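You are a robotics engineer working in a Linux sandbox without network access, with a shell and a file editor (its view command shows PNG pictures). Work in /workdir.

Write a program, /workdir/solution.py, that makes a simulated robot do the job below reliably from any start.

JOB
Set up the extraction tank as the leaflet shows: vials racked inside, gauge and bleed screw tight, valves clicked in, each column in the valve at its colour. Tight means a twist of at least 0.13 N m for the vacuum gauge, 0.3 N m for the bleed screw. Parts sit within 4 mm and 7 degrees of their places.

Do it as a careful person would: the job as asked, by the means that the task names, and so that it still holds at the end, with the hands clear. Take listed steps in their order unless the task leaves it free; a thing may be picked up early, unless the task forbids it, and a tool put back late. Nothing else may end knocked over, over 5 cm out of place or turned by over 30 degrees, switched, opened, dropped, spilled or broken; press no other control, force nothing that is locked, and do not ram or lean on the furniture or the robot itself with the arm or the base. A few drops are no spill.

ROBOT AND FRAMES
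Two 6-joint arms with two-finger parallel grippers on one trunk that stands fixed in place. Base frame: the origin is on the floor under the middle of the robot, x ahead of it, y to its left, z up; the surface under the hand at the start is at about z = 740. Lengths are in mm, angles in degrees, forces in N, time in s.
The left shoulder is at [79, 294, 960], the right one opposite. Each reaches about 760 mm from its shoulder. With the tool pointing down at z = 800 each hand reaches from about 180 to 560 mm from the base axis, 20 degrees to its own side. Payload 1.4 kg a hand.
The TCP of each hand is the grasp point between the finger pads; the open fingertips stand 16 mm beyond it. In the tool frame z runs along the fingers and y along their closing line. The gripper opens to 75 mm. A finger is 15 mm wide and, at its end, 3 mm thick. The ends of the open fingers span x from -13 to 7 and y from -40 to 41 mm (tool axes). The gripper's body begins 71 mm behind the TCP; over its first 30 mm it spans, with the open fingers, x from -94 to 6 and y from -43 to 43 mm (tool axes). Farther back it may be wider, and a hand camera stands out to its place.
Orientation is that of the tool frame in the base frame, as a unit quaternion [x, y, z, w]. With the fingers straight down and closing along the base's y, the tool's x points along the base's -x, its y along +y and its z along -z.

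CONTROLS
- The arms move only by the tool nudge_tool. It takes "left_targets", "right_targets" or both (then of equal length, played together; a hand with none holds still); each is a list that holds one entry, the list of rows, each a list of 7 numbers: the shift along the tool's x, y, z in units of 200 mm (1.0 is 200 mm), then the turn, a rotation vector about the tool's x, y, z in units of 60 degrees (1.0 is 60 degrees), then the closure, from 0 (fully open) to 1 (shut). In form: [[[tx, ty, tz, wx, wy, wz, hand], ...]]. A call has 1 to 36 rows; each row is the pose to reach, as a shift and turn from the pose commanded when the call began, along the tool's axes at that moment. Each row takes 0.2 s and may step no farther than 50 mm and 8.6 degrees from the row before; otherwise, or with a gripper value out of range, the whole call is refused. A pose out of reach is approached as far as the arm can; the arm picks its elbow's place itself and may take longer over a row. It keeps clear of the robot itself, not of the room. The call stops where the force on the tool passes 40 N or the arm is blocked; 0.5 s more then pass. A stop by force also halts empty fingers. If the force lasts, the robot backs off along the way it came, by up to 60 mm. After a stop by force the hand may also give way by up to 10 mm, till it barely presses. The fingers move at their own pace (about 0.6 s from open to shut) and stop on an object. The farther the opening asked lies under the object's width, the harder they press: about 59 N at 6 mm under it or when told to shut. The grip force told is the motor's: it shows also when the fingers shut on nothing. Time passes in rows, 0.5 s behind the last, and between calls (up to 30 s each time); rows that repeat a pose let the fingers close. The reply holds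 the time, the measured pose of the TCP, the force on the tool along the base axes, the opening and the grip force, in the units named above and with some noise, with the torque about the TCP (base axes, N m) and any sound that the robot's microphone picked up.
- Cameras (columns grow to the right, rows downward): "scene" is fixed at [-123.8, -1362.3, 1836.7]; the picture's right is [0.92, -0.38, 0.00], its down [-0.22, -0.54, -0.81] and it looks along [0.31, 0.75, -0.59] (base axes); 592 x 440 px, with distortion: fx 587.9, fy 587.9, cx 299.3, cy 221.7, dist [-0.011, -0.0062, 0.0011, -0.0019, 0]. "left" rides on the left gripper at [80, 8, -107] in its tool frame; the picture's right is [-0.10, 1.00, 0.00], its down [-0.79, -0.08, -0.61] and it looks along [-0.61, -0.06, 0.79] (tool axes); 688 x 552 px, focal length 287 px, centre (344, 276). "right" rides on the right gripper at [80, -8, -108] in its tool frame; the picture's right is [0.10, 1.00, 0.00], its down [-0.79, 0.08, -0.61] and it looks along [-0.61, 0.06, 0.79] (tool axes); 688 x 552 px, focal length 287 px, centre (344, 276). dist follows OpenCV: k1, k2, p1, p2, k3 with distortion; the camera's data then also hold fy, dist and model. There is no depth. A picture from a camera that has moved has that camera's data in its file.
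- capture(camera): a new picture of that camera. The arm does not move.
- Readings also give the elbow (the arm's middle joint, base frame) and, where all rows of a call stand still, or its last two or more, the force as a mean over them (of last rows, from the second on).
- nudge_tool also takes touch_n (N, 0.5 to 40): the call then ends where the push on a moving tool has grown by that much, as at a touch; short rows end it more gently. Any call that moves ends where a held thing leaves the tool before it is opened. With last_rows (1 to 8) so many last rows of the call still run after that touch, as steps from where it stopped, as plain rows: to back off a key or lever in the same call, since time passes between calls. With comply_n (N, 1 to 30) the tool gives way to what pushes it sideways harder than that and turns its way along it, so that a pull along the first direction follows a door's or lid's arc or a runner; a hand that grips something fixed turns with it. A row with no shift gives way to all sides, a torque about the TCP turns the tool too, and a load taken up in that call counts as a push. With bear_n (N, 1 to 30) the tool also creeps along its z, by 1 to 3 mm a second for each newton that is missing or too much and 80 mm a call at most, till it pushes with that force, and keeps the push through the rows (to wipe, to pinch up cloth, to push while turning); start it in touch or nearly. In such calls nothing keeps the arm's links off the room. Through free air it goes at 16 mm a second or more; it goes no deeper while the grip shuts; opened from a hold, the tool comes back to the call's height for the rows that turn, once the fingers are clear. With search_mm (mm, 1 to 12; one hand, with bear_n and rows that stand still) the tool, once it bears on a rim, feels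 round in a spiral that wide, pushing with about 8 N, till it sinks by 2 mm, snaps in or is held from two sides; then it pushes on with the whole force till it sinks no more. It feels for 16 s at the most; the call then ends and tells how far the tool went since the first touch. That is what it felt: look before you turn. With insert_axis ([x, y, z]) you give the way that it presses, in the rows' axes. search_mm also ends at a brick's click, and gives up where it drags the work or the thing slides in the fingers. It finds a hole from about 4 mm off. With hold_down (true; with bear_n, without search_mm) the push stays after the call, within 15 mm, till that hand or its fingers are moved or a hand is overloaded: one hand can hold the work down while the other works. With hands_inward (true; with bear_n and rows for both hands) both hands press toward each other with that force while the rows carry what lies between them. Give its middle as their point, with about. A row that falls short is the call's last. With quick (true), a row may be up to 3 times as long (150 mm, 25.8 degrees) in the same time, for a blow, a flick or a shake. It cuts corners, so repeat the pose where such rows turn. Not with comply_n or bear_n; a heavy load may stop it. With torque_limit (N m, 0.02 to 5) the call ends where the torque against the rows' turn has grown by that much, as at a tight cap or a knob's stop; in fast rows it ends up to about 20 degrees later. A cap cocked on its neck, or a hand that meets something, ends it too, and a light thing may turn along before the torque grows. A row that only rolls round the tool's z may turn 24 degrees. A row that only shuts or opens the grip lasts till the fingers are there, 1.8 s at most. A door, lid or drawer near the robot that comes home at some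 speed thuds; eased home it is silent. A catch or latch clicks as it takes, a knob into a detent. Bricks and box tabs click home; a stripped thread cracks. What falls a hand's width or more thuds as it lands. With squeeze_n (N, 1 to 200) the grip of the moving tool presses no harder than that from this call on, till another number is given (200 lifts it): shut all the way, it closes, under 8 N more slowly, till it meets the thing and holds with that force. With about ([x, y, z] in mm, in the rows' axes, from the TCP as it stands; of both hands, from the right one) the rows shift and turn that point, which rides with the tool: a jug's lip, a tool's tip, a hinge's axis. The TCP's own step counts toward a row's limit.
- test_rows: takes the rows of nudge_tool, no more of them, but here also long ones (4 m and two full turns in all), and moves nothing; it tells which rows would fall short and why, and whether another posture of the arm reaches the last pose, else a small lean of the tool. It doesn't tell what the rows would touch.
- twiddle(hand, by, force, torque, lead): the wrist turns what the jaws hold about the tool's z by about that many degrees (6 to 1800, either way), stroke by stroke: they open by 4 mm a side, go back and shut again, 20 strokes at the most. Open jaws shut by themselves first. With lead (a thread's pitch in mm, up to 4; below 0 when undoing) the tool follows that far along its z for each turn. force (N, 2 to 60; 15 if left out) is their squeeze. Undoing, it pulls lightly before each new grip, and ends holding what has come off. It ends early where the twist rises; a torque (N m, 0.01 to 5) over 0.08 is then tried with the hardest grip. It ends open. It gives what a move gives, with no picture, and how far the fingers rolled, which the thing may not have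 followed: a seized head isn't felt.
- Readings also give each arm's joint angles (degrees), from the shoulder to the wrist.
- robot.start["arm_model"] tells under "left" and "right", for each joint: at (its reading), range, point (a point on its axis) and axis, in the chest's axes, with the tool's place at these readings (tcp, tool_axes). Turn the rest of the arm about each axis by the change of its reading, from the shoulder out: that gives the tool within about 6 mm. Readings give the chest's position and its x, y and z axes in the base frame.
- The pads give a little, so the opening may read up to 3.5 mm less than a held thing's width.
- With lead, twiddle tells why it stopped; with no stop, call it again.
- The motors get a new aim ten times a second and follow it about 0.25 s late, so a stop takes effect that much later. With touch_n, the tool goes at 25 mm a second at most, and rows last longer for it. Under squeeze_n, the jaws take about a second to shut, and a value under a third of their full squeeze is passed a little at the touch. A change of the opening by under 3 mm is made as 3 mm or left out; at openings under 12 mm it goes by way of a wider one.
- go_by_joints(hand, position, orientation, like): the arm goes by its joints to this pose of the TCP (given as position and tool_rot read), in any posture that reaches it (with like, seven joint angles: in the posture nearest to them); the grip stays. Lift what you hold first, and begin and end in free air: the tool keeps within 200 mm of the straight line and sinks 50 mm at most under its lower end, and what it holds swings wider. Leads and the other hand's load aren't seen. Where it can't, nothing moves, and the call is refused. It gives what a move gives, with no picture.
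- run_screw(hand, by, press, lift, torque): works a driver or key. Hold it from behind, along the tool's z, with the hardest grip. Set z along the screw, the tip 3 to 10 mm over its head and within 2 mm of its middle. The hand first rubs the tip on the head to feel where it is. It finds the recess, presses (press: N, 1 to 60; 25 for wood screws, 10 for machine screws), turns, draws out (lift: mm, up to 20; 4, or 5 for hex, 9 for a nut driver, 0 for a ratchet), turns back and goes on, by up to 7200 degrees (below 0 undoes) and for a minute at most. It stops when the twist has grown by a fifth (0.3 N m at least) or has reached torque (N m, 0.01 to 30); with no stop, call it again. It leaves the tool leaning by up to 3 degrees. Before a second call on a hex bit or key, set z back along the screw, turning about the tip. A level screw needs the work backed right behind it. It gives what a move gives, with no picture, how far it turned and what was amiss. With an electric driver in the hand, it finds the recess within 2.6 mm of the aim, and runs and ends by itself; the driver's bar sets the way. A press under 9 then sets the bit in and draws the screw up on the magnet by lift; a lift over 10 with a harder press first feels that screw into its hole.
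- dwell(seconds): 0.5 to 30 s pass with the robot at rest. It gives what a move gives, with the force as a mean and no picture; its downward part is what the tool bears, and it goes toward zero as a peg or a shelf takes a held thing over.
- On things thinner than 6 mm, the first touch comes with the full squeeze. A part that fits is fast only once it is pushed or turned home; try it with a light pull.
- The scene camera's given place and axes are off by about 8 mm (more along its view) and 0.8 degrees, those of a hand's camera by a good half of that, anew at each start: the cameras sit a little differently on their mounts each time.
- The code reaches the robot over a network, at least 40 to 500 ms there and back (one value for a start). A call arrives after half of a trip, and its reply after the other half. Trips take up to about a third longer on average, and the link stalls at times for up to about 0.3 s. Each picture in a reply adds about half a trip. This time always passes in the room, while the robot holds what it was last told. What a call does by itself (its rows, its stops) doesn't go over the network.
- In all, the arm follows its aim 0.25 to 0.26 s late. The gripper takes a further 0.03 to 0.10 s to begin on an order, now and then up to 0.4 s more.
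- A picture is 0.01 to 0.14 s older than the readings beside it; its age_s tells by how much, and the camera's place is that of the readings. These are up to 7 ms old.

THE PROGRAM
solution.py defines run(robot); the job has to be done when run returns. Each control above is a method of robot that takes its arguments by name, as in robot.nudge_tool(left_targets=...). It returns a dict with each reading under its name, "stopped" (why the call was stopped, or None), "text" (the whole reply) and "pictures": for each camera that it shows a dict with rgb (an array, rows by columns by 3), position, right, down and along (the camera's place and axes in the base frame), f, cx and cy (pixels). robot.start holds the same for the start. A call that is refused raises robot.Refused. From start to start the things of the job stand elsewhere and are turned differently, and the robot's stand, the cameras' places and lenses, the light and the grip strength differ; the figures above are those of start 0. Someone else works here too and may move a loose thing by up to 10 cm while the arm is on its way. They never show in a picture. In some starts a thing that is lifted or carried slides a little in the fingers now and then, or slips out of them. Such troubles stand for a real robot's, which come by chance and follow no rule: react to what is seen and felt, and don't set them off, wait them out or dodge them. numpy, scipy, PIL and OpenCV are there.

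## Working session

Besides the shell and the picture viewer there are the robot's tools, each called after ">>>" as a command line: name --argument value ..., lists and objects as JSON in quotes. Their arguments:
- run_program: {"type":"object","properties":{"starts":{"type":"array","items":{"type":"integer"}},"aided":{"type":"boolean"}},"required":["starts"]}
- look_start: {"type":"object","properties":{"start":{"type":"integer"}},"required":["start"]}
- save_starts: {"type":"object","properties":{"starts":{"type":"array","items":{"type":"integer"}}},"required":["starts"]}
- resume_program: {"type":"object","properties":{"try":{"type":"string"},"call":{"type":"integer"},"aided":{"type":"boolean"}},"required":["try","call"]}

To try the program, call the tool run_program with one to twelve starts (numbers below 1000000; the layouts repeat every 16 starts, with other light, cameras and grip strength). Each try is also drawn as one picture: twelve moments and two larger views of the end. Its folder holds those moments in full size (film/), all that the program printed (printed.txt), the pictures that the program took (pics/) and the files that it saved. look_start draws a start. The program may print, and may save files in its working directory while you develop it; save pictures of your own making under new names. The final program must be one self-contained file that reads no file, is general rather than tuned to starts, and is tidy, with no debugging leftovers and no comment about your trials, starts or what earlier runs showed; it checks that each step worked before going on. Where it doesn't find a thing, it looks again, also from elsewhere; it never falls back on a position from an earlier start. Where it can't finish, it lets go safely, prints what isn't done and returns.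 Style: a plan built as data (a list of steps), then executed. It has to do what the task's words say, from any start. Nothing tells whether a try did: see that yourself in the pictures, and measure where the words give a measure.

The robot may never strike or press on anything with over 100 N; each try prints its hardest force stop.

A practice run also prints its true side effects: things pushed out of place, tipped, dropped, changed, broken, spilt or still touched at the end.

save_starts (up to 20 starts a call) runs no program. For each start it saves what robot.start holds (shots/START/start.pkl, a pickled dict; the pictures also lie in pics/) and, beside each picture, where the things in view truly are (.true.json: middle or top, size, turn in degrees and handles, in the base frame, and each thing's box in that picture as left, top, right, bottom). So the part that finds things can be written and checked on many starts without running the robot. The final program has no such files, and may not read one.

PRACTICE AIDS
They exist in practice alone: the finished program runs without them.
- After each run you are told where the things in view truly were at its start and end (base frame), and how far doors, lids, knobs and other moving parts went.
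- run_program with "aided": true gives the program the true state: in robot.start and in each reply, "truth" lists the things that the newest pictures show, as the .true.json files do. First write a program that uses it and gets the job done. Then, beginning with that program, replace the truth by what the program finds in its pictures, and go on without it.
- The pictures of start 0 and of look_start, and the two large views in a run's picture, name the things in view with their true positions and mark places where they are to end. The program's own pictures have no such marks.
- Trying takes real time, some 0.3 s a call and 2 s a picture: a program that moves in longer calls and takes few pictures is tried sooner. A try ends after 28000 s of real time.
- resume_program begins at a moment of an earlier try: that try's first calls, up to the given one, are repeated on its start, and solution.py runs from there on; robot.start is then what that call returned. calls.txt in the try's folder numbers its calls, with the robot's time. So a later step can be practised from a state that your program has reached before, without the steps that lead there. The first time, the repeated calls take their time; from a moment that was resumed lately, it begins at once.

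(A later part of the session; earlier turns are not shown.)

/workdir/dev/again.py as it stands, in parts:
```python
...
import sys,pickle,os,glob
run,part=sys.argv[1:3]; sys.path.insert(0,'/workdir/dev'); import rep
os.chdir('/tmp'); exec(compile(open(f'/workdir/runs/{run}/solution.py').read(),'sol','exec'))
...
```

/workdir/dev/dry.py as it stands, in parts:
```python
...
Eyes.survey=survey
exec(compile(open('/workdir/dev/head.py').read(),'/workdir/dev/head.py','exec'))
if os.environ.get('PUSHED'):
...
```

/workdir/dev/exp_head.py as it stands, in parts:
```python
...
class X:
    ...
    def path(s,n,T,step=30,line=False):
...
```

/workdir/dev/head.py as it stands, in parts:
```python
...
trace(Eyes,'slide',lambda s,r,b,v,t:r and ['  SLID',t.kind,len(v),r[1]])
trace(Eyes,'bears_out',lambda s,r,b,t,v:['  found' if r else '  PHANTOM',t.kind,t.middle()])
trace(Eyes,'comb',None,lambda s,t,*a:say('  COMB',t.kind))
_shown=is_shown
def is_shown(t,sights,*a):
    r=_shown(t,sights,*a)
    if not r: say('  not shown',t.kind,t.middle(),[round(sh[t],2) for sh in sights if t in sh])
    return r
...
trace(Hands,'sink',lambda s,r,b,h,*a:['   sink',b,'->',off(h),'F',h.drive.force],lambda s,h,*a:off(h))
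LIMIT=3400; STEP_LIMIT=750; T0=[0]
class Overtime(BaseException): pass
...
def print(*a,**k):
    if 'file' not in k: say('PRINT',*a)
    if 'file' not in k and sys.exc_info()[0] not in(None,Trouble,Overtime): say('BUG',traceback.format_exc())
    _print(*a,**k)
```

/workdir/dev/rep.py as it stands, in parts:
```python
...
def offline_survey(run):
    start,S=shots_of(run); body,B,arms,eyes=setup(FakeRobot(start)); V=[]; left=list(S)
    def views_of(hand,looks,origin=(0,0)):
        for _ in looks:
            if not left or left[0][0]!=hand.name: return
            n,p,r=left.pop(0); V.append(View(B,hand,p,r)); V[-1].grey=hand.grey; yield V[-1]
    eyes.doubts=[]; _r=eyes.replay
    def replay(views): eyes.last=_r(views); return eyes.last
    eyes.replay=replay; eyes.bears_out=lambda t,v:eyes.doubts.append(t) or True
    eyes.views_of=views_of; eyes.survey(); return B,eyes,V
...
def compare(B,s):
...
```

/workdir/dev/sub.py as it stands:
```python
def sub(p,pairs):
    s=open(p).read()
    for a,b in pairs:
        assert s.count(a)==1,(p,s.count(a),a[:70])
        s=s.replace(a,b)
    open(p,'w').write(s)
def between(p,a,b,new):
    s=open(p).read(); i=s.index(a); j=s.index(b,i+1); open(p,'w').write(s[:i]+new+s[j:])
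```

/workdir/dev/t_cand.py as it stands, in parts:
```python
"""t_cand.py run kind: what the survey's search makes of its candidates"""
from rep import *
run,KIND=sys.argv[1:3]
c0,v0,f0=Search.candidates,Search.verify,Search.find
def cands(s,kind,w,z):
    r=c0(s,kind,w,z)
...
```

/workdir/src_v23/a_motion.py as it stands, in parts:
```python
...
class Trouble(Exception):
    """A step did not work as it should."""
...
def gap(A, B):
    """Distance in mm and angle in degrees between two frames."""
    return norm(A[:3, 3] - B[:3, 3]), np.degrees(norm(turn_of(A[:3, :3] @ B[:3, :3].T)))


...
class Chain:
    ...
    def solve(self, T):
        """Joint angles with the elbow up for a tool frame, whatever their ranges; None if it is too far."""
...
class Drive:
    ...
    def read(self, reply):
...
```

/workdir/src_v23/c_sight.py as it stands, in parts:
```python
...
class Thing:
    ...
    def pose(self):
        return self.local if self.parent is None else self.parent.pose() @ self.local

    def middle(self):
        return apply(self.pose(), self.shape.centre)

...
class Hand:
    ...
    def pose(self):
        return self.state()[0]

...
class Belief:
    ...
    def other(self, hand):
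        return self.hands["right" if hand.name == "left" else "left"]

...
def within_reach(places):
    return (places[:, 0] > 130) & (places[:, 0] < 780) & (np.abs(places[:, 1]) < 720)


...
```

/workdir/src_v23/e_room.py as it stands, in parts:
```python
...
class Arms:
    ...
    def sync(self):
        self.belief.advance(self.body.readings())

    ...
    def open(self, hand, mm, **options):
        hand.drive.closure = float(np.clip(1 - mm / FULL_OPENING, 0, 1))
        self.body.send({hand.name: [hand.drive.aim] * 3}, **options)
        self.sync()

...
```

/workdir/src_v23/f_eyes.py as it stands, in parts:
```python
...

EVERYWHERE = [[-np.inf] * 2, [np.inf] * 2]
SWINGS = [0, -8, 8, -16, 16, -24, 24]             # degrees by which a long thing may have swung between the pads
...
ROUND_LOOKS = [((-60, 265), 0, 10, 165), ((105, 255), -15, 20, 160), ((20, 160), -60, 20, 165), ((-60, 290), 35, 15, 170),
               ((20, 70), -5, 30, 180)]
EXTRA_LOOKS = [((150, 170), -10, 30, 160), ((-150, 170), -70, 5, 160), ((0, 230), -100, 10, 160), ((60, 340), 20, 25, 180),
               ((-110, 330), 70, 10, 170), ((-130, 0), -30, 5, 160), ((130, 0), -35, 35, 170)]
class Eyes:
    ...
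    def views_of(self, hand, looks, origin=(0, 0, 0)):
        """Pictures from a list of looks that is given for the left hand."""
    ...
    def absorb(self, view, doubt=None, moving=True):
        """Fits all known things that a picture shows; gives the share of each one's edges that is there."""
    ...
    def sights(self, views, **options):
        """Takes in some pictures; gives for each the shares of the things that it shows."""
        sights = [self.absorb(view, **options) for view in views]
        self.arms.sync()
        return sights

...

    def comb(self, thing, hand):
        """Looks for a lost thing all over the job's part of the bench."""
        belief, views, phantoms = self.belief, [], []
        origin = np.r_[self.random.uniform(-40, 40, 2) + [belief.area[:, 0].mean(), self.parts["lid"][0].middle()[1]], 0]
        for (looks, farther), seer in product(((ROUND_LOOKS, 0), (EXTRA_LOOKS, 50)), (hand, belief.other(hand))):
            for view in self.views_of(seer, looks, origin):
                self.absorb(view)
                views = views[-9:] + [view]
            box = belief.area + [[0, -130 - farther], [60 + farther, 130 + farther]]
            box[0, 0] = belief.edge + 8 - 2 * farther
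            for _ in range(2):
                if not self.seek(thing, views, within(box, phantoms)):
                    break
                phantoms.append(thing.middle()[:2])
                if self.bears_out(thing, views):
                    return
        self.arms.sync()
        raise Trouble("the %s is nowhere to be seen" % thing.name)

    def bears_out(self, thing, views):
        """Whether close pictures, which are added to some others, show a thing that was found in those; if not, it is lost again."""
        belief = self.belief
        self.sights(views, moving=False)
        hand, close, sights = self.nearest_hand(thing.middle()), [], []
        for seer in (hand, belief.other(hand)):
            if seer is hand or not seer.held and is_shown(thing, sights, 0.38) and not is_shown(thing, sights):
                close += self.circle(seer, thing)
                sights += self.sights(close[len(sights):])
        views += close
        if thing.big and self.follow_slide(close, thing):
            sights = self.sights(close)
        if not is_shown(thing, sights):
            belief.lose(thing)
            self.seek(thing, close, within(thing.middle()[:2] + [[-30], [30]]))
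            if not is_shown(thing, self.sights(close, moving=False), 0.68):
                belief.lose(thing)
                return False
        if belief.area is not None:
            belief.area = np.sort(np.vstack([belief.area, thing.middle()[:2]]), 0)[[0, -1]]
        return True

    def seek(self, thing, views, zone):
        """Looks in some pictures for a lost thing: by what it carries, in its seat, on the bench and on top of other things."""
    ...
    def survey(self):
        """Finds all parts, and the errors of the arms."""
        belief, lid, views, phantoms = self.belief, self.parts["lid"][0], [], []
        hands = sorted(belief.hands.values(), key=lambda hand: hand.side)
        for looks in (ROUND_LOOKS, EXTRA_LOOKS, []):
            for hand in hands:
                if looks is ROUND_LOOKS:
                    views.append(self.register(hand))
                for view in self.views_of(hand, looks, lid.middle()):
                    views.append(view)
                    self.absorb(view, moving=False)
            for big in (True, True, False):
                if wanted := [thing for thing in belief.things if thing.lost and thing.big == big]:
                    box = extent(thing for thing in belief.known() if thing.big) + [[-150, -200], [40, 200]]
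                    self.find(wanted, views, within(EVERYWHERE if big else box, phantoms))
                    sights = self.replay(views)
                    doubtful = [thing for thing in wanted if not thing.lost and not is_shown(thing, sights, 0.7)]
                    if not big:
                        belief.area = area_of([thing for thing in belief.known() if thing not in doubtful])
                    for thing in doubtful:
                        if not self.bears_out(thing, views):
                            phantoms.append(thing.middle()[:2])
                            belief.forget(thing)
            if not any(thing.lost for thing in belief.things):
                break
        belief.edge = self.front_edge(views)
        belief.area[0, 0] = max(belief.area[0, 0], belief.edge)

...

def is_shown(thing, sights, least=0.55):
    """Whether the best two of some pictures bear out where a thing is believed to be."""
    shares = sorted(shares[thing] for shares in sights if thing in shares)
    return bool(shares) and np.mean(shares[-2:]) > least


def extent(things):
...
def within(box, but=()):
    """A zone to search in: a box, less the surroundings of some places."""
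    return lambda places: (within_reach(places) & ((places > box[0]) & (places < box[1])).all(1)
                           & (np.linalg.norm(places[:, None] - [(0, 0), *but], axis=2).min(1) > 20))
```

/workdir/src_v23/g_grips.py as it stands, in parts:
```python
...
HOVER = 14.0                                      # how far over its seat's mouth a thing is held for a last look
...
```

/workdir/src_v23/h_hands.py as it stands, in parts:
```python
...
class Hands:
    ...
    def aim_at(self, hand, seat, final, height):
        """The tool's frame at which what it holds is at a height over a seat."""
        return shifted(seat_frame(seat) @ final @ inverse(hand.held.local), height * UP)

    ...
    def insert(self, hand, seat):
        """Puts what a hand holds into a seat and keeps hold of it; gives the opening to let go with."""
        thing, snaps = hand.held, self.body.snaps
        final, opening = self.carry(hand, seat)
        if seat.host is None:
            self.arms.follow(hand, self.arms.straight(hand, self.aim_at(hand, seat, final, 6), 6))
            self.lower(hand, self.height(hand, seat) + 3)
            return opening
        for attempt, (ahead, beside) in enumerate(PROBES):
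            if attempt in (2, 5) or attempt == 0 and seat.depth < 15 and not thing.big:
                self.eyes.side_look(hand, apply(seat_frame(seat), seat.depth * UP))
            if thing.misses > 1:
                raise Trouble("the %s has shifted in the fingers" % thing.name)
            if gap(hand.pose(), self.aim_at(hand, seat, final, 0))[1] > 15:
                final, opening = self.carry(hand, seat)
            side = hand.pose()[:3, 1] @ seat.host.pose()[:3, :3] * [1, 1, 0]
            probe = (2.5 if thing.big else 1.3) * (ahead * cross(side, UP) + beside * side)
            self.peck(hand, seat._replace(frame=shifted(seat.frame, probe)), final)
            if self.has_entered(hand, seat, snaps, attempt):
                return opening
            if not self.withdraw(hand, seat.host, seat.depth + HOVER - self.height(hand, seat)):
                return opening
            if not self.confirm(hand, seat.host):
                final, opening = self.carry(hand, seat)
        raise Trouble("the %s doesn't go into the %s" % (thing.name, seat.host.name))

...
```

```bash
cd /workdir; cat > /tmp/p2.py <<'EOF'
import sys; sys.path.insert(0,'/workdir/dev')
from sub import *
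sub('/workdir/src/c_sight.py',[('(places[:, 0] > 130) &','(places[:, 0] > 165) &')])
sub('/workdir/src/f_eyes.py',[
('''EVERYWHERE = [[''','''PROOF = 0.65                                      # the share of its edges that a small thing has to show when it is found
EVERYWHERE = [['''),
('''    shares = sorted(shares[thing] for shares in sights if thing in shares)
    return bool(shares) and np.mean(shares[-2:]) > least
''','''    shares = sorted(shares[thing] for shares in sights if thing in shares)
    proven = thing.big or thing.parent is not None or np.mean(sorted(shares + [0.4, 0.4])[-3:]) > proof
    return bool(shares) and np.mean(shares[-2:]) > least and proven
'''),
('''def is_shown(thing, sights, least=0.55):
    """Whether the best two of some pictures bear out where a thing is believed to be."""
''','''def is_shown(thing, sights, least=0.55, proof=0.0):
    """Whether the best two of some pictures bear out where a thing is believed to be.

    From one or two sides much looks like a small loose thing, so for a find the best three have to give some proof."""
'''),
('not is_shown(thing, sights, 0.7)]','not is_shown(thing, sights, 0.7, PROOF)]'),
('''    def bears_out(self, thing, views):''','''    def bears_out(self, thing, views, proof=PROOF):'''),
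('''is_shown(thing, sights, 0.38) and not is_shown(thing, sights):''','''is_shown(thing, sights, 0.38) and not is_shown(thing, sights, proof=proof):'''),
('''            sights = self.sights(close)
        if not is_shown(thing, sights):''','''            sights = self.sights(close)
        if not is_shown(thing, sights, proof=proof):'''),
('self.sights(close, moving=False), 0.68):','self.sights(close, moving=False), 0.68, proof):'),
])
between('/workdir/src/f_eyes.py','    def comb(self, thing, hand):','    def bears_out(','''    def comb(self, thing, hand):
        """Looks for a lost thing all over the job's part of the bench; the second time round, less proof will do."""
        belief = self.belief
        for proof in (PROOF, PROOF - 0.1):
            origin = np.r_[self.random.uniform(-40, 40, 2) + [belief.area[:, 0].mean(), self.parts["lid"][0].middle()[1]], 0]
            views, phantoms = [], []
            for (looks, farther), seer in product(((ROUND_LOOKS, 0), (EXTRA_LOOKS, 50)), (hand, belief.other(hand))):
                for view in self.views_of(seer, looks, origin):
                    self.absorb(view)
                    views = views[-9:] + [view]
                box = belief.area + [[0, -130 - farther], [60 + farther, 130 + farther]]
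                box[0, 0] = belief.edge + 8 - 2 * farther
                for _ in range(2):
                    if not self.seek(thing, views, within(box, phantoms)):
                        break
                    phantoms.append(thing.middle()[:2])
                    if self.bears_out(thing, views, proof):
                        return
        self.arms.sync()
        raise Trouble("the %s is nowhere to be seen" % thing.name)

''')
sub('/workdir/dev/head.py',[("lambda s,r,b,t,v:['  found' if r else '  PHANTOM',t.kind,t.middle()]","lambda s,r,b,t,v,*a:['  found' if r else '  PHANTOM',t.kind,t.middle(),SHARES[0]]"),
("""def is_shown(t,sights,*a):
    r=_shown(t,sights,*a)
""","""SHARES=[0]
def is_shown(t,sights,*a,**k):
    r=_shown(t,sights,*a,**k); SHARES[0]=[round(sh[t],2) for sh in sights if t in sh]
"""),("LIMIT=3400; STEP_LIMIT=750","LIMIT=3600; STEP_LIMIT=1200")])
EOF
python /tmp/p2.py; for s in 108 117; do n=$(grep -n "reach that far" runs/025_start$s/log.txt | cut -d: -f1); sed -n "$((n-8)),$((n+8))p" runs/025_start$s/log.txt | cut -c1-170; echo; done; for s in 148 96 105 122 100 117; do echo == $s; grep -B4 -A3 "force on the tool\|stopped by force\|nudge_tool> [a-z]" runs/025_start$s/log.txt | grep -v "swing\|torque\|twist\|^--" | grep -B4 -A3 "force" | cut -c1-200; done
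```

```text
 494  1009   look l scr0.36 val0.78 shift [ 0.2  0.  -0.5] 0.5deg
 494  1009   carry (405 -71 903 y-60 p14) open 13.6 [ 2.1 -3.3 24.5] lean 1.4
 496  1015   look r val0.89 shift [-0.   0.   0.3] 0.2deg
 497  1020   side look [ 2.1 -3.3 24.5] -> [ 1.7 -3.9 24. ] lean 1.2
 501  1025    lower [ 0.   0.9 16.6] -> [ 0.8 -0.4  9.3] F [ 2.4 -2.4  2.3]
 502  1026     push 5 [ 0.7 -0.3  8.3] F [ 0.5 -1.8  3.6] lean 0.2
 503  1028   NOT ENTERED [ 2.1 -1.7 12.4] lean 0.8 
 506  1029   look l scr0.40 val0.76 shift [-0.1  0.  -0.2] 0.5deg
 506  1029 PRINT Trying again, since the left hand can't reach that far.
 509  1032   look l scr0.58 val0.76 shift [ 0.2  0.  -0.3] 0.1deg
 511  1037   look l str0.27 val0.82 shift [ 0.2 -0.1 -0.3] 0.2deg
 511  1037   carry (451 76 800 y-30 p12) open 13.4 [-0.2  2.7 21.7] lean 0.5
 513  1043   look r rac0.51 val0.86 shift [-0.1 -0.   0.8] 0.9deg
 514  1049   side look [-0.2  2.7 21.7] -> [ 0.6  2.8 20.9] lean 1.1
 519  1055    lower [ 0.4 -0.4 12.1] -> [ 1.4 -1.   7.6] F [0.5 0.8 3.9]
 520  1056     push 5 [-2.4  1.6 -0.6] F [ 1.1 -1.   6.1] lean 1.0
 522  1058   look l tan0.59 str0.28 val0.80 shift [-0.4 -0.  -0.2] 1.1deg

 864  1852   look l 
 866  1855   straddle (490 153 804 y-15 p30) err [ 0.8 -0.8  0.2] open 40
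 867  1857   grasp 18.5/14.8
 869  1859   look l red0.85 shift [ 0.5  0.6 -0.3] 2.6deg
 871  1864   look l red0.77 shift [ 0.2 -0.1 -0.2] 0.5deg
 871  1864   carry (431 -116 963 y-60 p34) open 18.5 [ 2.9 -0.2 29. ] lean 0.8
 873  1870   look r rac0.57 red0.95 shift [-0.5 -0.5 -2.2] 4.2deg
 874  1876   side look [ 2.9 -0.2 29. ] -> [ 1.6  0.1 29.6] lean 4.2
 874  1876 PRINT Trying again, since the left hand can't reach that far.
 877  1878   look l red0.85 shift [0.5 0.5 2.1] 4.2deg
 879  1884   look l lid0.56 rac0.46 red0.82 shift [-0.   0.2  0.1] 0.3deg
 879  1884   carry (372 89 833 y-30 p33) open 18.5 [-0.6 -0.1 22.7] lean 0.3
 881  1892   look r red0.99 shift [ 1.6  0.  -3.2] 0.1deg
 882  1900   side look [-0.6 -0.1 22.7] -> [-3.1  2.5 23.7] lean 0.3
 889  1909    lower [ 0.2 -1.  13.7] -> [ 1.  -1.5  0.8] F [-0.3  0.   2. ]
 890  1909   look l lid0.57 rac0.42 red0.78 shift [0.4 0.1 0.5] 1.0deg
 890  1909   entered [ 0.8 -1.3 -0.1] lean 0.5 

== 148
 591  1353   look r rac0.38
 591  1353  put valve [-1.3 -1.7  0.8] lean 2.5
 591  1353  plan valve [ 274.6 -248.6  747.3] axis [-0. -1. -0.] right a55 w14 [-2.5  0.  29.7] cost 10.7   1.1s
 594  1364   look r rac0.47
 600  1373      <nudge_tool> stopped in row 4 (right hand): the force on the tool passed its limit at 40 N (the readings are from after the stop); the commanded pose is now the measured one stopped in
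 601  1374 PRINT Trying again, since the fingers don't get round the valve.
 601  1374  plan valve [ 274.5 -248.7  747.5] axis [ 0. -1. -0.] right a65 w14 [-3.2  0.  29.2] cost 12.2   6.5s
 603  1383   look r rac0.42
== 96
 608  1461   axis before [-1.   0.2 57. ]
 609  1463     push 12 [-0.6 -1.   3.1] F [-0.7  0.8 14.3] lean 0.1
 610  1464     push 18 [-1.2 -1.3  2.1] F [-0.9  0.3 19.7] lean 0.2
 611  1466     push 24 [-3.5 -3.  -1.2] F [-0.6 -1.  23.4] lean 0.7
 612  1468      <nudge_tool> stopped in row 3 (right hand): the force on the tool passed its limit at 40 N (the readings are from after the stop); the commanded pose is now the measured one heard: sna
 612  1468     push 30 [ 0.1 -0.6 -0.3] F [ 0.8 -0.5  3.5] lean 0.1
 617  1474   look r rac0.34
 617  1474 STEP valve 4 clicked in
== 105
 533  1058   axis before [-0.8  0.4 57. ]
 534  1060     push 12 [-1.   0.5  4. ] F [-0.5 -0.3 13.4] lean 0.9
 535  1061     push 18 [-1.3  0.8  1.6] F [-0.2  0.  20.1] lean 0.9
 536  1062     push 24 [-3.4  2.2 -1.8] F [-0.8 -1.2 25.4] lean 1.2
 537  1064      <nudge_tool> stopped in row 3 (left hand): the force on the tool passed its limit at 40 N (the readings are from after the stop); the commanded pose is now the measured one heard: snap
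 537  1064     push 30 [-0.7  0.1 -0. ] F [ 0.1 -0.6  2.8] lean 0.8
 542  1068   look l 
 542  1068 STEP valve 2 clicked in
 725  1464   straddle (399 -117 883 y15 p15) err [-0.1  0.6  0.3] open 28
 726  1465   grasp 13.2/14.4
 726  1465   axis before [-3.1  0.2 56.9]
 727  1467     push 12 [-2.6 -0.1  3.4] F [ 0.  -0.4 12.8] lean 0.2
 728  1468      <nudge_tool> stopped in row 3 (right hand): the force on the tool passed its limit at 40 N (the readings are from after the stop); the commanded pose is now the measured one heard: sna
 728  1468     push 18 [-1.7  0.4  1.1] F [-0.9 -0.8  1.6] lean 0.2
 733  1473   look r tra0.55
 733  1473 STEP column 1 in its valve
== 122
 729  1859   straddle (399 -93 883 y15 p15) err [-1.3  0.1  0. ] open 28
 730  1860   grasp 13.6/14.4
 730  1860   axis before [-1.1  1.2 57. ]
 731  1862     push 12 [-1.  -0.1  2.3] F [-1.4  0.  12.3] lean 0.7
 732  1864      <nudge_tool> stopped in row 2 (right hand): the force on the tool passed its limit at 40 N (the readings are from after the stop); the commanded pose is now the measured one heard: sna
 732  1864     push 18 [-0.  -0.1  0.7] F [-0.2  0.   1.7] lean 0.8
 737  1870   look r rac0.19 gau0.57
 737  1870 STEP valve 4 clicked in
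== 100
 709  1442   axis before [-1.   0.2 57. ]
 710  1444     push 12 [-0.8 -0.9  4. ] F [-0.9  0.1 13.2] lean 0.7
 711  1445     push 18 [-1.4 -1.3  2.1] F [-0.7  0.2 19.8] lean 0.8
 712  1446     push 24 [-4.4 -1.5 -1.8] F [ 0.1  2.  24. ] lean 1.6
 713  1447      <nudge_tool> stopped in row 2 (right hand): the force on the tool passed its limit at 40 N (the readings are from after the stop); the commanded pose is now the measured one heard: sna
 713  1447     push 30 [-0.  -1.1 -0.2] F [ 0.4 -0.2  3.2] lean 0.8
 718  1452   look r rac0.25
 718  1452 STEP column 1 in its valve
== 117
 539  1137   grasp 13.9/14.4
 539  1137   axis before [ 0.3 -1.6 57. ]
 540  1139     push 12 [-0.5 -1.5  3.3] F [ 0.5  0.1 15.7] lean 0.3
 541  1140     push 18 [-0.8 -2.   2.1] F [ 1.2  0.7 19.1] lean 0.2
 542  1141      <nudge_tool> stopped in row 2 (right hand): the force on the tool passed its limit at 40 N (the readings are from after the stop); the commanded pose is now the measured one heard: sna
 542  1141     push 24 [-0.  -0.9  0.2] F [1.3 0.9 1.2] lean 0.4
 547  1147   look r 
 547  1147 STEP valve 2 clicked in
```

```bash
cd /workdir; n=$(grep -n "doesn't go into the lid" runs/025_start122/log.txt | cut -d: -f1); sed -n "$((n-62)),$((n+14))p" runs/025_start122/log.txt | cut -c1-130; echo; n=$(grep -n "get round" runs/025_start156/log.txt | cut -d: -f1); sed -n "$((n-4)),$((n+5))p" runs/025_start156/log.txt | cut -c1-150
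```

```text
 731  1862     push 12 [-1.  -0.1  2.3] F [-1.4  0.  12.3] lean 0.7
 732  1864      <nudge_tool> stopped in row 2 (right hand): the force on the tool passed its limit at 40 N (the readings are from 
 732  1864     push 18 [-0.  -0.1  0.7] F [-0.2  0.   1.7] lean 0.8
 737  1870   look r rac0.19 gau0.57
 737  1870 STEP valve 4 clicked in
 737  1870  plan valve [510. 161. 746.] axis [-1.  -0.2  0. ] left a-45 w14 [ 4.6  0.  27.3] cost 8.3   2.7s
 740  1885   look l 
 742  1889   straddle (493 157 754 y13 p44) err [-0.1  0.1  0.1] open 23
 743  1891   grasp 13.0/14.4
 745  1893   look l val0.89 shift [6.4 0.1 6.7] 16.2deg
 748  1904   look l val0.52 shift [-0.1  0.  -0. ] 0.1deg
 748  1904   carry (394 -132 912 y-165 p-29) open 12.8 [ 0.6 -3.7 30.2] lean 1.0
 748  1904   side look [ 0.6 -3.7 30.2] -> [ 0.6 -3.7 30.2] lean 1.0
 754  1917    lower [-0.1  0.4 15.8] -> [0.6 0.6 8.7] F [ 0.8 -3.5  2.7]
 755  1918     push 5 [-0.8  0.2  7.4] F [-0.5  0.2  3.3] lean 0.7
 757  1922     push 12 [-2.  -0.4  6.6] F [ 2.4 -1.4 10.1] lean 0.8
 759  1926     push 16 [-3.4  0.4  4.2] F [ 1.1 -0.4 14.8] lean 1.1
 761  1928   look l val0.52 shift [ 0. -0. -0.] 0.0deg
 761  1928   NOT ENTERED [-0.8  0.2  9.8] lean 2.4 
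 764  1931   look l val0.66 shift [-0.5  0.4 -0.5] 2.0deg
 768  1941    lower [-0.6  0.4 12.9] -> [0.7 1.3 8.9] F [-0.8 -3.8  5.4]
 769  1943     push 5 [0.8 1.3 8.2] F [-1.  -1.9  9.2] lean 0.5
 771  1945   look l val0.66 shift [-0.2 -0.3 -0.2] 0.6deg
 771  1945   NOT ENTERED [0.3 1.  9.7] lean 1.1 
 774  1948   look l val0.61 shift [-0.1 -0.1  0.1] 0.2deg
 774  1948   side look [ 1.2  2.7 18.3] -> [ 1.2  2.7 18.3] lean 1.8
 778  1957    lower [-0.7  0.1 17.1] -> [1.7 0.2 8.7] F [ 0.1 -1.9  3.9]
 779  1959     push 5 [ 0.6 -0.4  7.2] F [-1.1 -1.9  6.6] lean 1.4
 781  1963     push 12 [ 0.  -0.4  6.1] F [-1.5 -0.8 14.4] lean 2.5
 783  1967     push 16 [-0.4  0.4  5. ] F [-1.5 -2.3 17.8] lean 3.3
 785  1969   look l val0.65 shift [0.  0.  0.3] 0.2deg
 785  1969   NOT ENTERED [ 1.4 -1.1  9.9] lean 5.6 
 788  1972   look l val0.66 shift [-0.   0.   0.1] 0.2deg
 795  1986    lower [-1.3 -1.2 15.5] -> [0.7 0.3 8.2] F [-3.9  2.2  4.7]
 796  1988     push 5 [0.1 0.  7.6] F [-0.7 -0.8  7.7] lean 1.0
 798  1991     push 12 [-0.5  0.   6.3] F [-2.4  2.5 13.7] lean 1.0
 800  1996     push 16 [-1.2  0.2  5. ] F [-1.5 -1.3 19.7] lean 0.7
 802  1998   look l val0.59 shift [ 0.  -0.  -0.2] 0.1deg
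 802  1998   NOT ENTERED [-0.  -0.3  9.4] lean 1.6 
 805  2001   look l val0.65 shift [ 0.1 -0.1 -0.4] 0.1deg
 808  2009    lower [ 1.6 -0.2 13.5] -> [2.5 1.6 8.1] F [-0.5 -2.2  6.8]
 809  2010     push 5 [0.2 0.6 6.5] F [-1.1 -2.2  8.3] lean 1.9
 811  2014     push 12 [-0.8  0.   5.9] F [-1.   2.6 14.2] lean 2.8
 813  2018     push 16 [0.1 1.6 5.2] F [-1.  -0.3 17.7] lean 4.2
 815  2020   look l val0.64 shift [-0.1  0.   0.3] 0.2deg
 815  2020   NOT ENTERED [ 1.3 -0.3  9.8] lean 5.3 
 818  2023   look l val0.64 shift [-0.2  0.   0.2] 0.2deg
 818  2023   side look [ 1.   0.2 23.7] -> [ 1.   0.2 23.7] lean 5.2
 822  2034    lower [ 0.8 -2.  14.1] -> [ 1.8 -1.6  8. ] F [ 0.2 -1.8  4.2]
 823  2036     push 5 [ 0.1 -2.5  6.4] F [-1.1 -0.7  7. ] lean 1.4
 825  2039     push 12 [-0.5 -1.5  4.4] F [-0.1  0.2 13. ] lean 3.3
 827  2043     push 16 [-1.3 -2.7  4.9] F [-0.6  0.2 18.5] lean 4.8
 829  2046   look l val0.68 shift [-0.2  0.1  0.2] 0.3deg
 829  2046   NOT ENTERED [ 1.3 -2.7  9.4] lean 6.3 
 832  2048   look l val0.66 shift [-0.1  0.1  0.1] 0.3deg
 834  2055    lower [-0.6  1.6 13.7] -> [0.2 2.7 8.1] F [-2.  -2.4  7.8]
 835  2056     push 5 [-0.2  3.   6.9] F [-2.8  2.3  6.9] lean 0.3
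 837  2060     push 12 [-0.8  3.2  5.1] F [-0.6 -0.4 15.7] lean 0.5
 839  2064     push 16 [-1.1  3.4  3.9] F [-0.4  1.7 16.9] lean 0.9
 841  2066   look l val0.40 shift [-0.  0. -0.] 0.0deg
 841  2066   NOT ENTERED [-0.2  1.7  8.7] lean 0.9 
 844  2069   look l val0.75 shift [-3.9  0.1 -9.5] 14.7deg
 844  2069 PRINT Trying again, since the valve doesn't go into the lid.
 847  2075   look l val0.78 shift [ 0.1 -0.1 -0.2] 0.5deg
 848  2083   carry (530 33 780 y-90 p43) open 12.8 [ 1.5  0.3 24.8] lean 0.2
 850  2086    lower [0.3 0.3 6.1] -> [ 0.5  0.3 -0.7] F [0.3 1.4 2.9]
 854  2092   look l rac0.47 via0.57 via0.52
 854  2092  plan valve [530.   19.8 747.8] axis [0. 1. 0.] left a-38 w14 [ 4.3  0.  27.8] cost 11.0   1.5s
 856  2096   look l lid0.54 rac0.49 via0.46 via0.34 via0.59 via0.15 val0.52
 858  2100   straddle (529 37 756 y-90 p50) err [0.3 0.7 0.8] open 28
 859  2102   grasp 12.8/14.4
 861  2104   look l rac0.53 via0.42 via0.29 via0.16 via0.23 via0.26 val0.53 val0.74 shift [ 1.9 -0.1  2. ] 3.3deg
 863  2113   look l val0.69 shift [-1.3  0.1 -0.7] 1.9deg
 863  2113   carry (392 -132 905 y-165 p-35) open 12.8 [-1.9 -3.  23.5] lean 1.9
 863  2113   side look [-1.9 -3.  23.5] -> [-1.9 -3.  23.5] lean 1.9
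 866  2121    lower [-0.1 -0.1 12.9] -> [1.4 1.4 8.6] F [-1.7 -1.7  5.5]
 867  2122     push 5 [0.8 1.3 7.6] F [-0.8 -1.5  7.1] lean 0.9

 705  1580   look r 
 705  1580 STEP valve 5 clicked in
 705  1580  plan valve [532.7  72.8 746.4] axis [ 0.2  1.  -0. ] left a-45 w14 [ 4.6  0.  27.3] cost 22.1 STOP [309.5  71.9 745.8] strip  7.4s
 709  1602   look l 
 720  1617 PRINT Trying again, since the fingers don't get round the valve.
 720  1617  plan valve [532.8  72.9 745.8] axis [0.2 1.  0. ] left a75 w14 [-3.8  0.  28.6] cost 20.8   6.3s
 723  1634   look l 
 731  1645   straddle (541 80 756 y79 p-13) err [-1.2 -0.2  0.2] open 22
 732  1646   grasp 12.9/14.4
 734  1648   look l val0.84 shift [0.1 0.2 0.6] 0.6deg
```

```bash
cd /workdir; cat > /tmp/p3.py <<'EOF'
import sys; sys.path.insert(0,'/workdir/dev')
from sub import *
sub('/workdir/src/h_hands.py',[('''            if gap(hand.pose(), self.aim_at(hand, seat, final, 0))[1] > 15:
''','''            above = self.aim_at(hand, seat, final, seat.depth + HOVER)
            if gap(hand.pose(), above)[1] > 15 or hand.solve(above) is None:
''')])
s=open('/workdir/dev/rep.py').read().replace("eyes.bears_out=lambda t,v:eyes.doubts.append(t) or True","eyes.bears_out=lambda t,v:eyes.doubts.append((t.kind,*t.middle()[:2].round().astype(int).tolist(),[round(sh[t],2) for sh in eyes.last if t in sh])) or True")
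open('/workdir/dev/rep.py','w').write(s)
open('/workdir/dev/t_survey2.py','w').write('''from rep import *
for run in sys.argv[1:]:
    t0=time.time(); B,eyes,V=offline_survey(run); print(run,len(V),compare(B,int(run.split('start')[1])),'edge %.0f front %.0f'%(B.edge,B.area[0,0]),'DOUBT',eyes.doubts,'%.0fs'%(time.time()-t0),flush=True)
''')
EOF
python /tmp/p3.py; export OPENBLAS_NUM_THREADS=1; time (ls runs | grep "^02[45]" | xargs -n1 -P2 python dev/t_survey2.py 2>&1 | cut -c1-260)
```

```text
024_start145 12 val(595,-14,760) val(485,-45,745) val(368,-76,746) val(526,-60,745) edge 296 front 312 DOUBT [] 30s
024_start144 12 val(510,71,760) val(461,70,760) val(365,70,760) val(329,22,746) edge 240 front 252 DOUBT [] 31s
024_start146 12 val(390,132,745) val(268,171,761) val(295,200,745) val(475,164,745) blu:4.4 edge 179 front 179 DOUBT [('yellow', 219, 303, [0.76, 0.72])] 42s
024_start147 25 val(364,170,760) val(305,134,745) val(464,204,745) val(267,141,745) edge 149 front 150 DOUBT [] 64s
024_start149 12 val(440,-16,746) val(370,-29,746) val(691,33,747) val(519,-21,745) edge 303 front 306 DOUBT [] 30s
024_start150 12 val(414,70,760) val(595,73,745) val(408,18,745) val(463,208,745) edge 241 front 281 DOUBT [('green', 581, 235, [0.89])] 46s
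024_start151 19 val(513,120,760) val(372,40,746) val(485,155,746) val(638,189,746) edge 304 front 304 DOUBT [('yellow', 340, 255, [0.75, 0.74]), ('green', 621, 294, [0.91])] 84s
024_start153 12 val(359,118,746) val(451,132,745) val(445,283,745) val(493,198,745) red:4.4 yel:4.8 edge 244 front 262 DOUBT [] 45s
024_start154 12 val(383,73,746) val(383,23,746) val(508,165,745) val(631,149,746) edge 251 front 279 DOUBT [] 29s
024_start155 12 val(465,70,760) val(394,100,746) val(507,36,745) val(656,105,747) edge 302 front 316 DOUBT [] 29s
024_start158 12 val(609,27,760) val(390,50,745) val(553,-56,745) val(515,-11,745) edge 296 front 331 DOUBT [] 31s
024_start159 12 val(471,89,745) val(463,120,760) val(512,120,760) val(632,104,745) edge 304 front 329 DOUBT [('yellow', 359, 255, [0.76, 0.79])] 50s
025_start100 12 val(461,-29,760) val(408,86,745) val(395,-62,745) val(365,-29,760) edge 193 front 195 DOUBT [] 38s
025_start104 12 val(421,79,745) val(337,74,745) val(526,215,746) val(603,189,747) edge 202 front 218 DOUBT [] 56s
025_start105 12 val(359,118,746) val(451,132,745) val(444,283,745) val(493,197,745) yel:4.7 edge 243 front 262 DOUBT [] 47s
025_start108 12 val(385,39,746) val(465,18,745) val(417,70,760) val(543,72,745) yel:4.2 pur:4.1 edge 240 front 267 DOUBT [] 36s
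025_start109 13 val(361,20,760) val(313,20,760) val(265,20,760) val(508,48,745) edge 152 front 178 DOUBT [] 52s
025_start117 12 val(370,-29,746) val(439,-16,746) val(519,-21,745) val(691,33,747) edge 305 front 307 DOUBT [] 51s
025_start148 12 val(461,-29,760) val(364,-29,760) val(408,86,745) val(395,-62,745) edge 191 front 195 DOUBT [] 54s
025_start122 26 val(383,73,745) val(383,23,745) val(508,165,745) val(632,149,745) edge 252 front 279 DOUBT [] 89s
025_start152 12 val(421,79,745) val(336,74,745) val(525,215,746) val(603,188,747) edge 202 front 218 DOUBT [] 31s
025_start156 12 val(385,39,745) val(416,70,760) val(543,71,745) val(465,18,745) gre:4.3 edge 242 front 267 DOUBT [] 36s
025_start157 13 val(361,20,760) val(265,20,760) val(508,48,745) val(313,20,760) edge 153 front 179 DOUBT [] 40s
025_start96 12 val(509,71,760) val(461,70,760) val(329,22,746) val(365,70,761) edge 241 front 253 DOUBT [] 40s
real	9m12.024s
user	17m32.177s
sys	0m17.168s
```

```bash
cd /workdir; ls; cat dev/build.sh; ls src; wc -l src/*.py; diff -r src src_v23 | head -150
```

```text
dev
old
pics
runs
shots
solution.py
src
src_ctx3
src_v10
src_v12
src_v13
src_v14
src_v15
src_v18
src_v19
src_v20
src_v21
src_v22
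src_v23
start0
v
#!/bin/bash
cd /workdir; cat src/*.py "$@" > solution.py; python -c "import ast;ast.parse(open('solution.py').read())"; wc -l solution.py
a_motion.py
b_shapes.py
c_sight.py
d_search.py
e_room.py
f_eyes.py
g_grips.py
h_hands.py
i_job.py
   340 src/a_motion.py
   188 src/b_shapes.py
   522 src/c_sight.py
   283 src/d_search.py
   195 src/e_room.py
   449 src/f_eyes.py
   238 src/g_grips.py
   575 src/h_hands.py
   201 src/i_job.py
  2991 total
diff -r src/c_sight.py src_v23/c_sight.py
355c355
<     return (places[:, 0] > 165) & (places[:, 0] < 780) & (np.abs(places[:, 1]) < 720)
---
>     return (places[:, 0] > 130) & (places[:, 0] < 780) & (np.abs(places[:, 1]) < 720)
diff -r src/f_eyes.py src_v23/f_eyes.py
8d7
< PROOF = 0.65                                      # the share of its edges that a small thing has to show when it is found
252,268c251,265
<         """Looks for a lost thing all over the job's part of the bench; the second time round, less proof will do."""
<         belief = self.belief
<         for proof in (PROOF, PROOF - 0.1):
<             origin = np.r_[self.random.uniform(-40, 40, 2) + [belief.area[:, 0].mean(), self.parts["lid"][0].middle()[1]], 0]
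<             views, phantoms = [], []
<             for (looks, farther), seer in product(((ROUND_LOOKS, 0), (EXTRA_LOOKS, 50)), (hand, belief.other(hand))):
<                 for view in self.views_of(seer, looks, origin):
<                     self.absorb(view)
<                     views = views[-9:] + [view]
<                 box = belief.area + [[0, -130 - farther], [60 + farther, 130 + farther]]
<                 box[0, 0] = belief.edge + 8 - 2 * farther
<                 for _ in range(2):
<                     if not self.seek(thing, views, within(box, phantoms)):
<                         break
<                     phantoms.append(thing.middle()[:2])
<                     if self.bears_out(thing, views, proof):
<                         return
---
>         """Looks for a lost thing all over the job's part of the bench."""
>         belief, views, phantoms = self.belief, [], []
>         origin = np.r_[self.random.uniform(-40, 40, 2) + [belief.area[:, 0].mean(), self.parts["lid"][0].middle()[1]], 0]
>         for (looks, farther), seer in product(((ROUND_LOOKS, 0), (EXTRA_LOOKS, 50)), (hand, belief.other(hand))):
>             for view in self.views_of(seer, looks, origin):
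>                 self.absorb(view)
>                 views = views[-9:] + [view]
>             box = belief.area + [[0, -130 - farther], [60 + farther, 130 + farther]]
>             box[0, 0] = belief.edge + 8 - 2 * farther
>             for _ in range(2):
>                 if not self.seek(thing, views, within(box, phantoms)):
>                     break
>                 phantoms.append(thing.middle()[:2])
>                 if self.bears_out(thing, views):
>                     return
272c269
<     def bears_out(self, thing, views, proof=PROOF):
---
>     def bears_out(self, thing, views):
278c275
<             if seer is hand or not seer.held and is_shown(thing, sights, 0.38) and not is_shown(thing, sights, proof=proof):
---
>             if seer is hand or not seer.held and is_shown(thing, sights, 0.38) and not is_shown(thing, sights):
284c281
<         if not is_shown(thing, sights, proof=proof):
---
>         if not is_shown(thing, sights):
287c284
<             if not is_shown(thing, self.sights(close, moving=False), 0.68, proof):
---
>             if not is_shown(thing, self.sights(close, moving=False), 0.68):
382c379
<                     doubtful = [thing for thing in wanted if not thing.lost and not is_shown(thing, sights, 0.7, PROOF)]
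---
>                     doubtful = [thing for thing in wanted if not thing.lost and not is_shown(thing, sights, 0.7)]
416,419c413,414
< def is_shown(thing, sights, least=0.55, proof=0.0):
<     """Whether the best two of some pictures bear out where a thing is believed to be.
< 
<     From one or two sides much looks like a small loose thing, so for a find the best three have to give some proof."""
---
> def is_shown(thing, sights, least=0.55):
>     """Whether the best two of some pictures bear out where a thing is believed to be."""
421,422c416
<     proven = thing.big or thing.parent is not None or np.mean(sorted(shares + [0.4, 0.4])[-3:]) > proof
<     return bool(shares) and np.mean(shares[-2:]) > least and proven
---
>     return bool(shares) and np.mean(shares[-2:]) > least
diff -r src/h_hands.py src_v23/h_hands.py
278,279c278
<             above = self.aim_at(hand, seat, final, seat.depth + HOVER)
<             if gap(hand.pose(), above)[1] > 15 or hand.solve(above) is None:
---
>             if gap(hand.pose(), self.aim_at(hand, seat, final, 0))[1] > 15:
```

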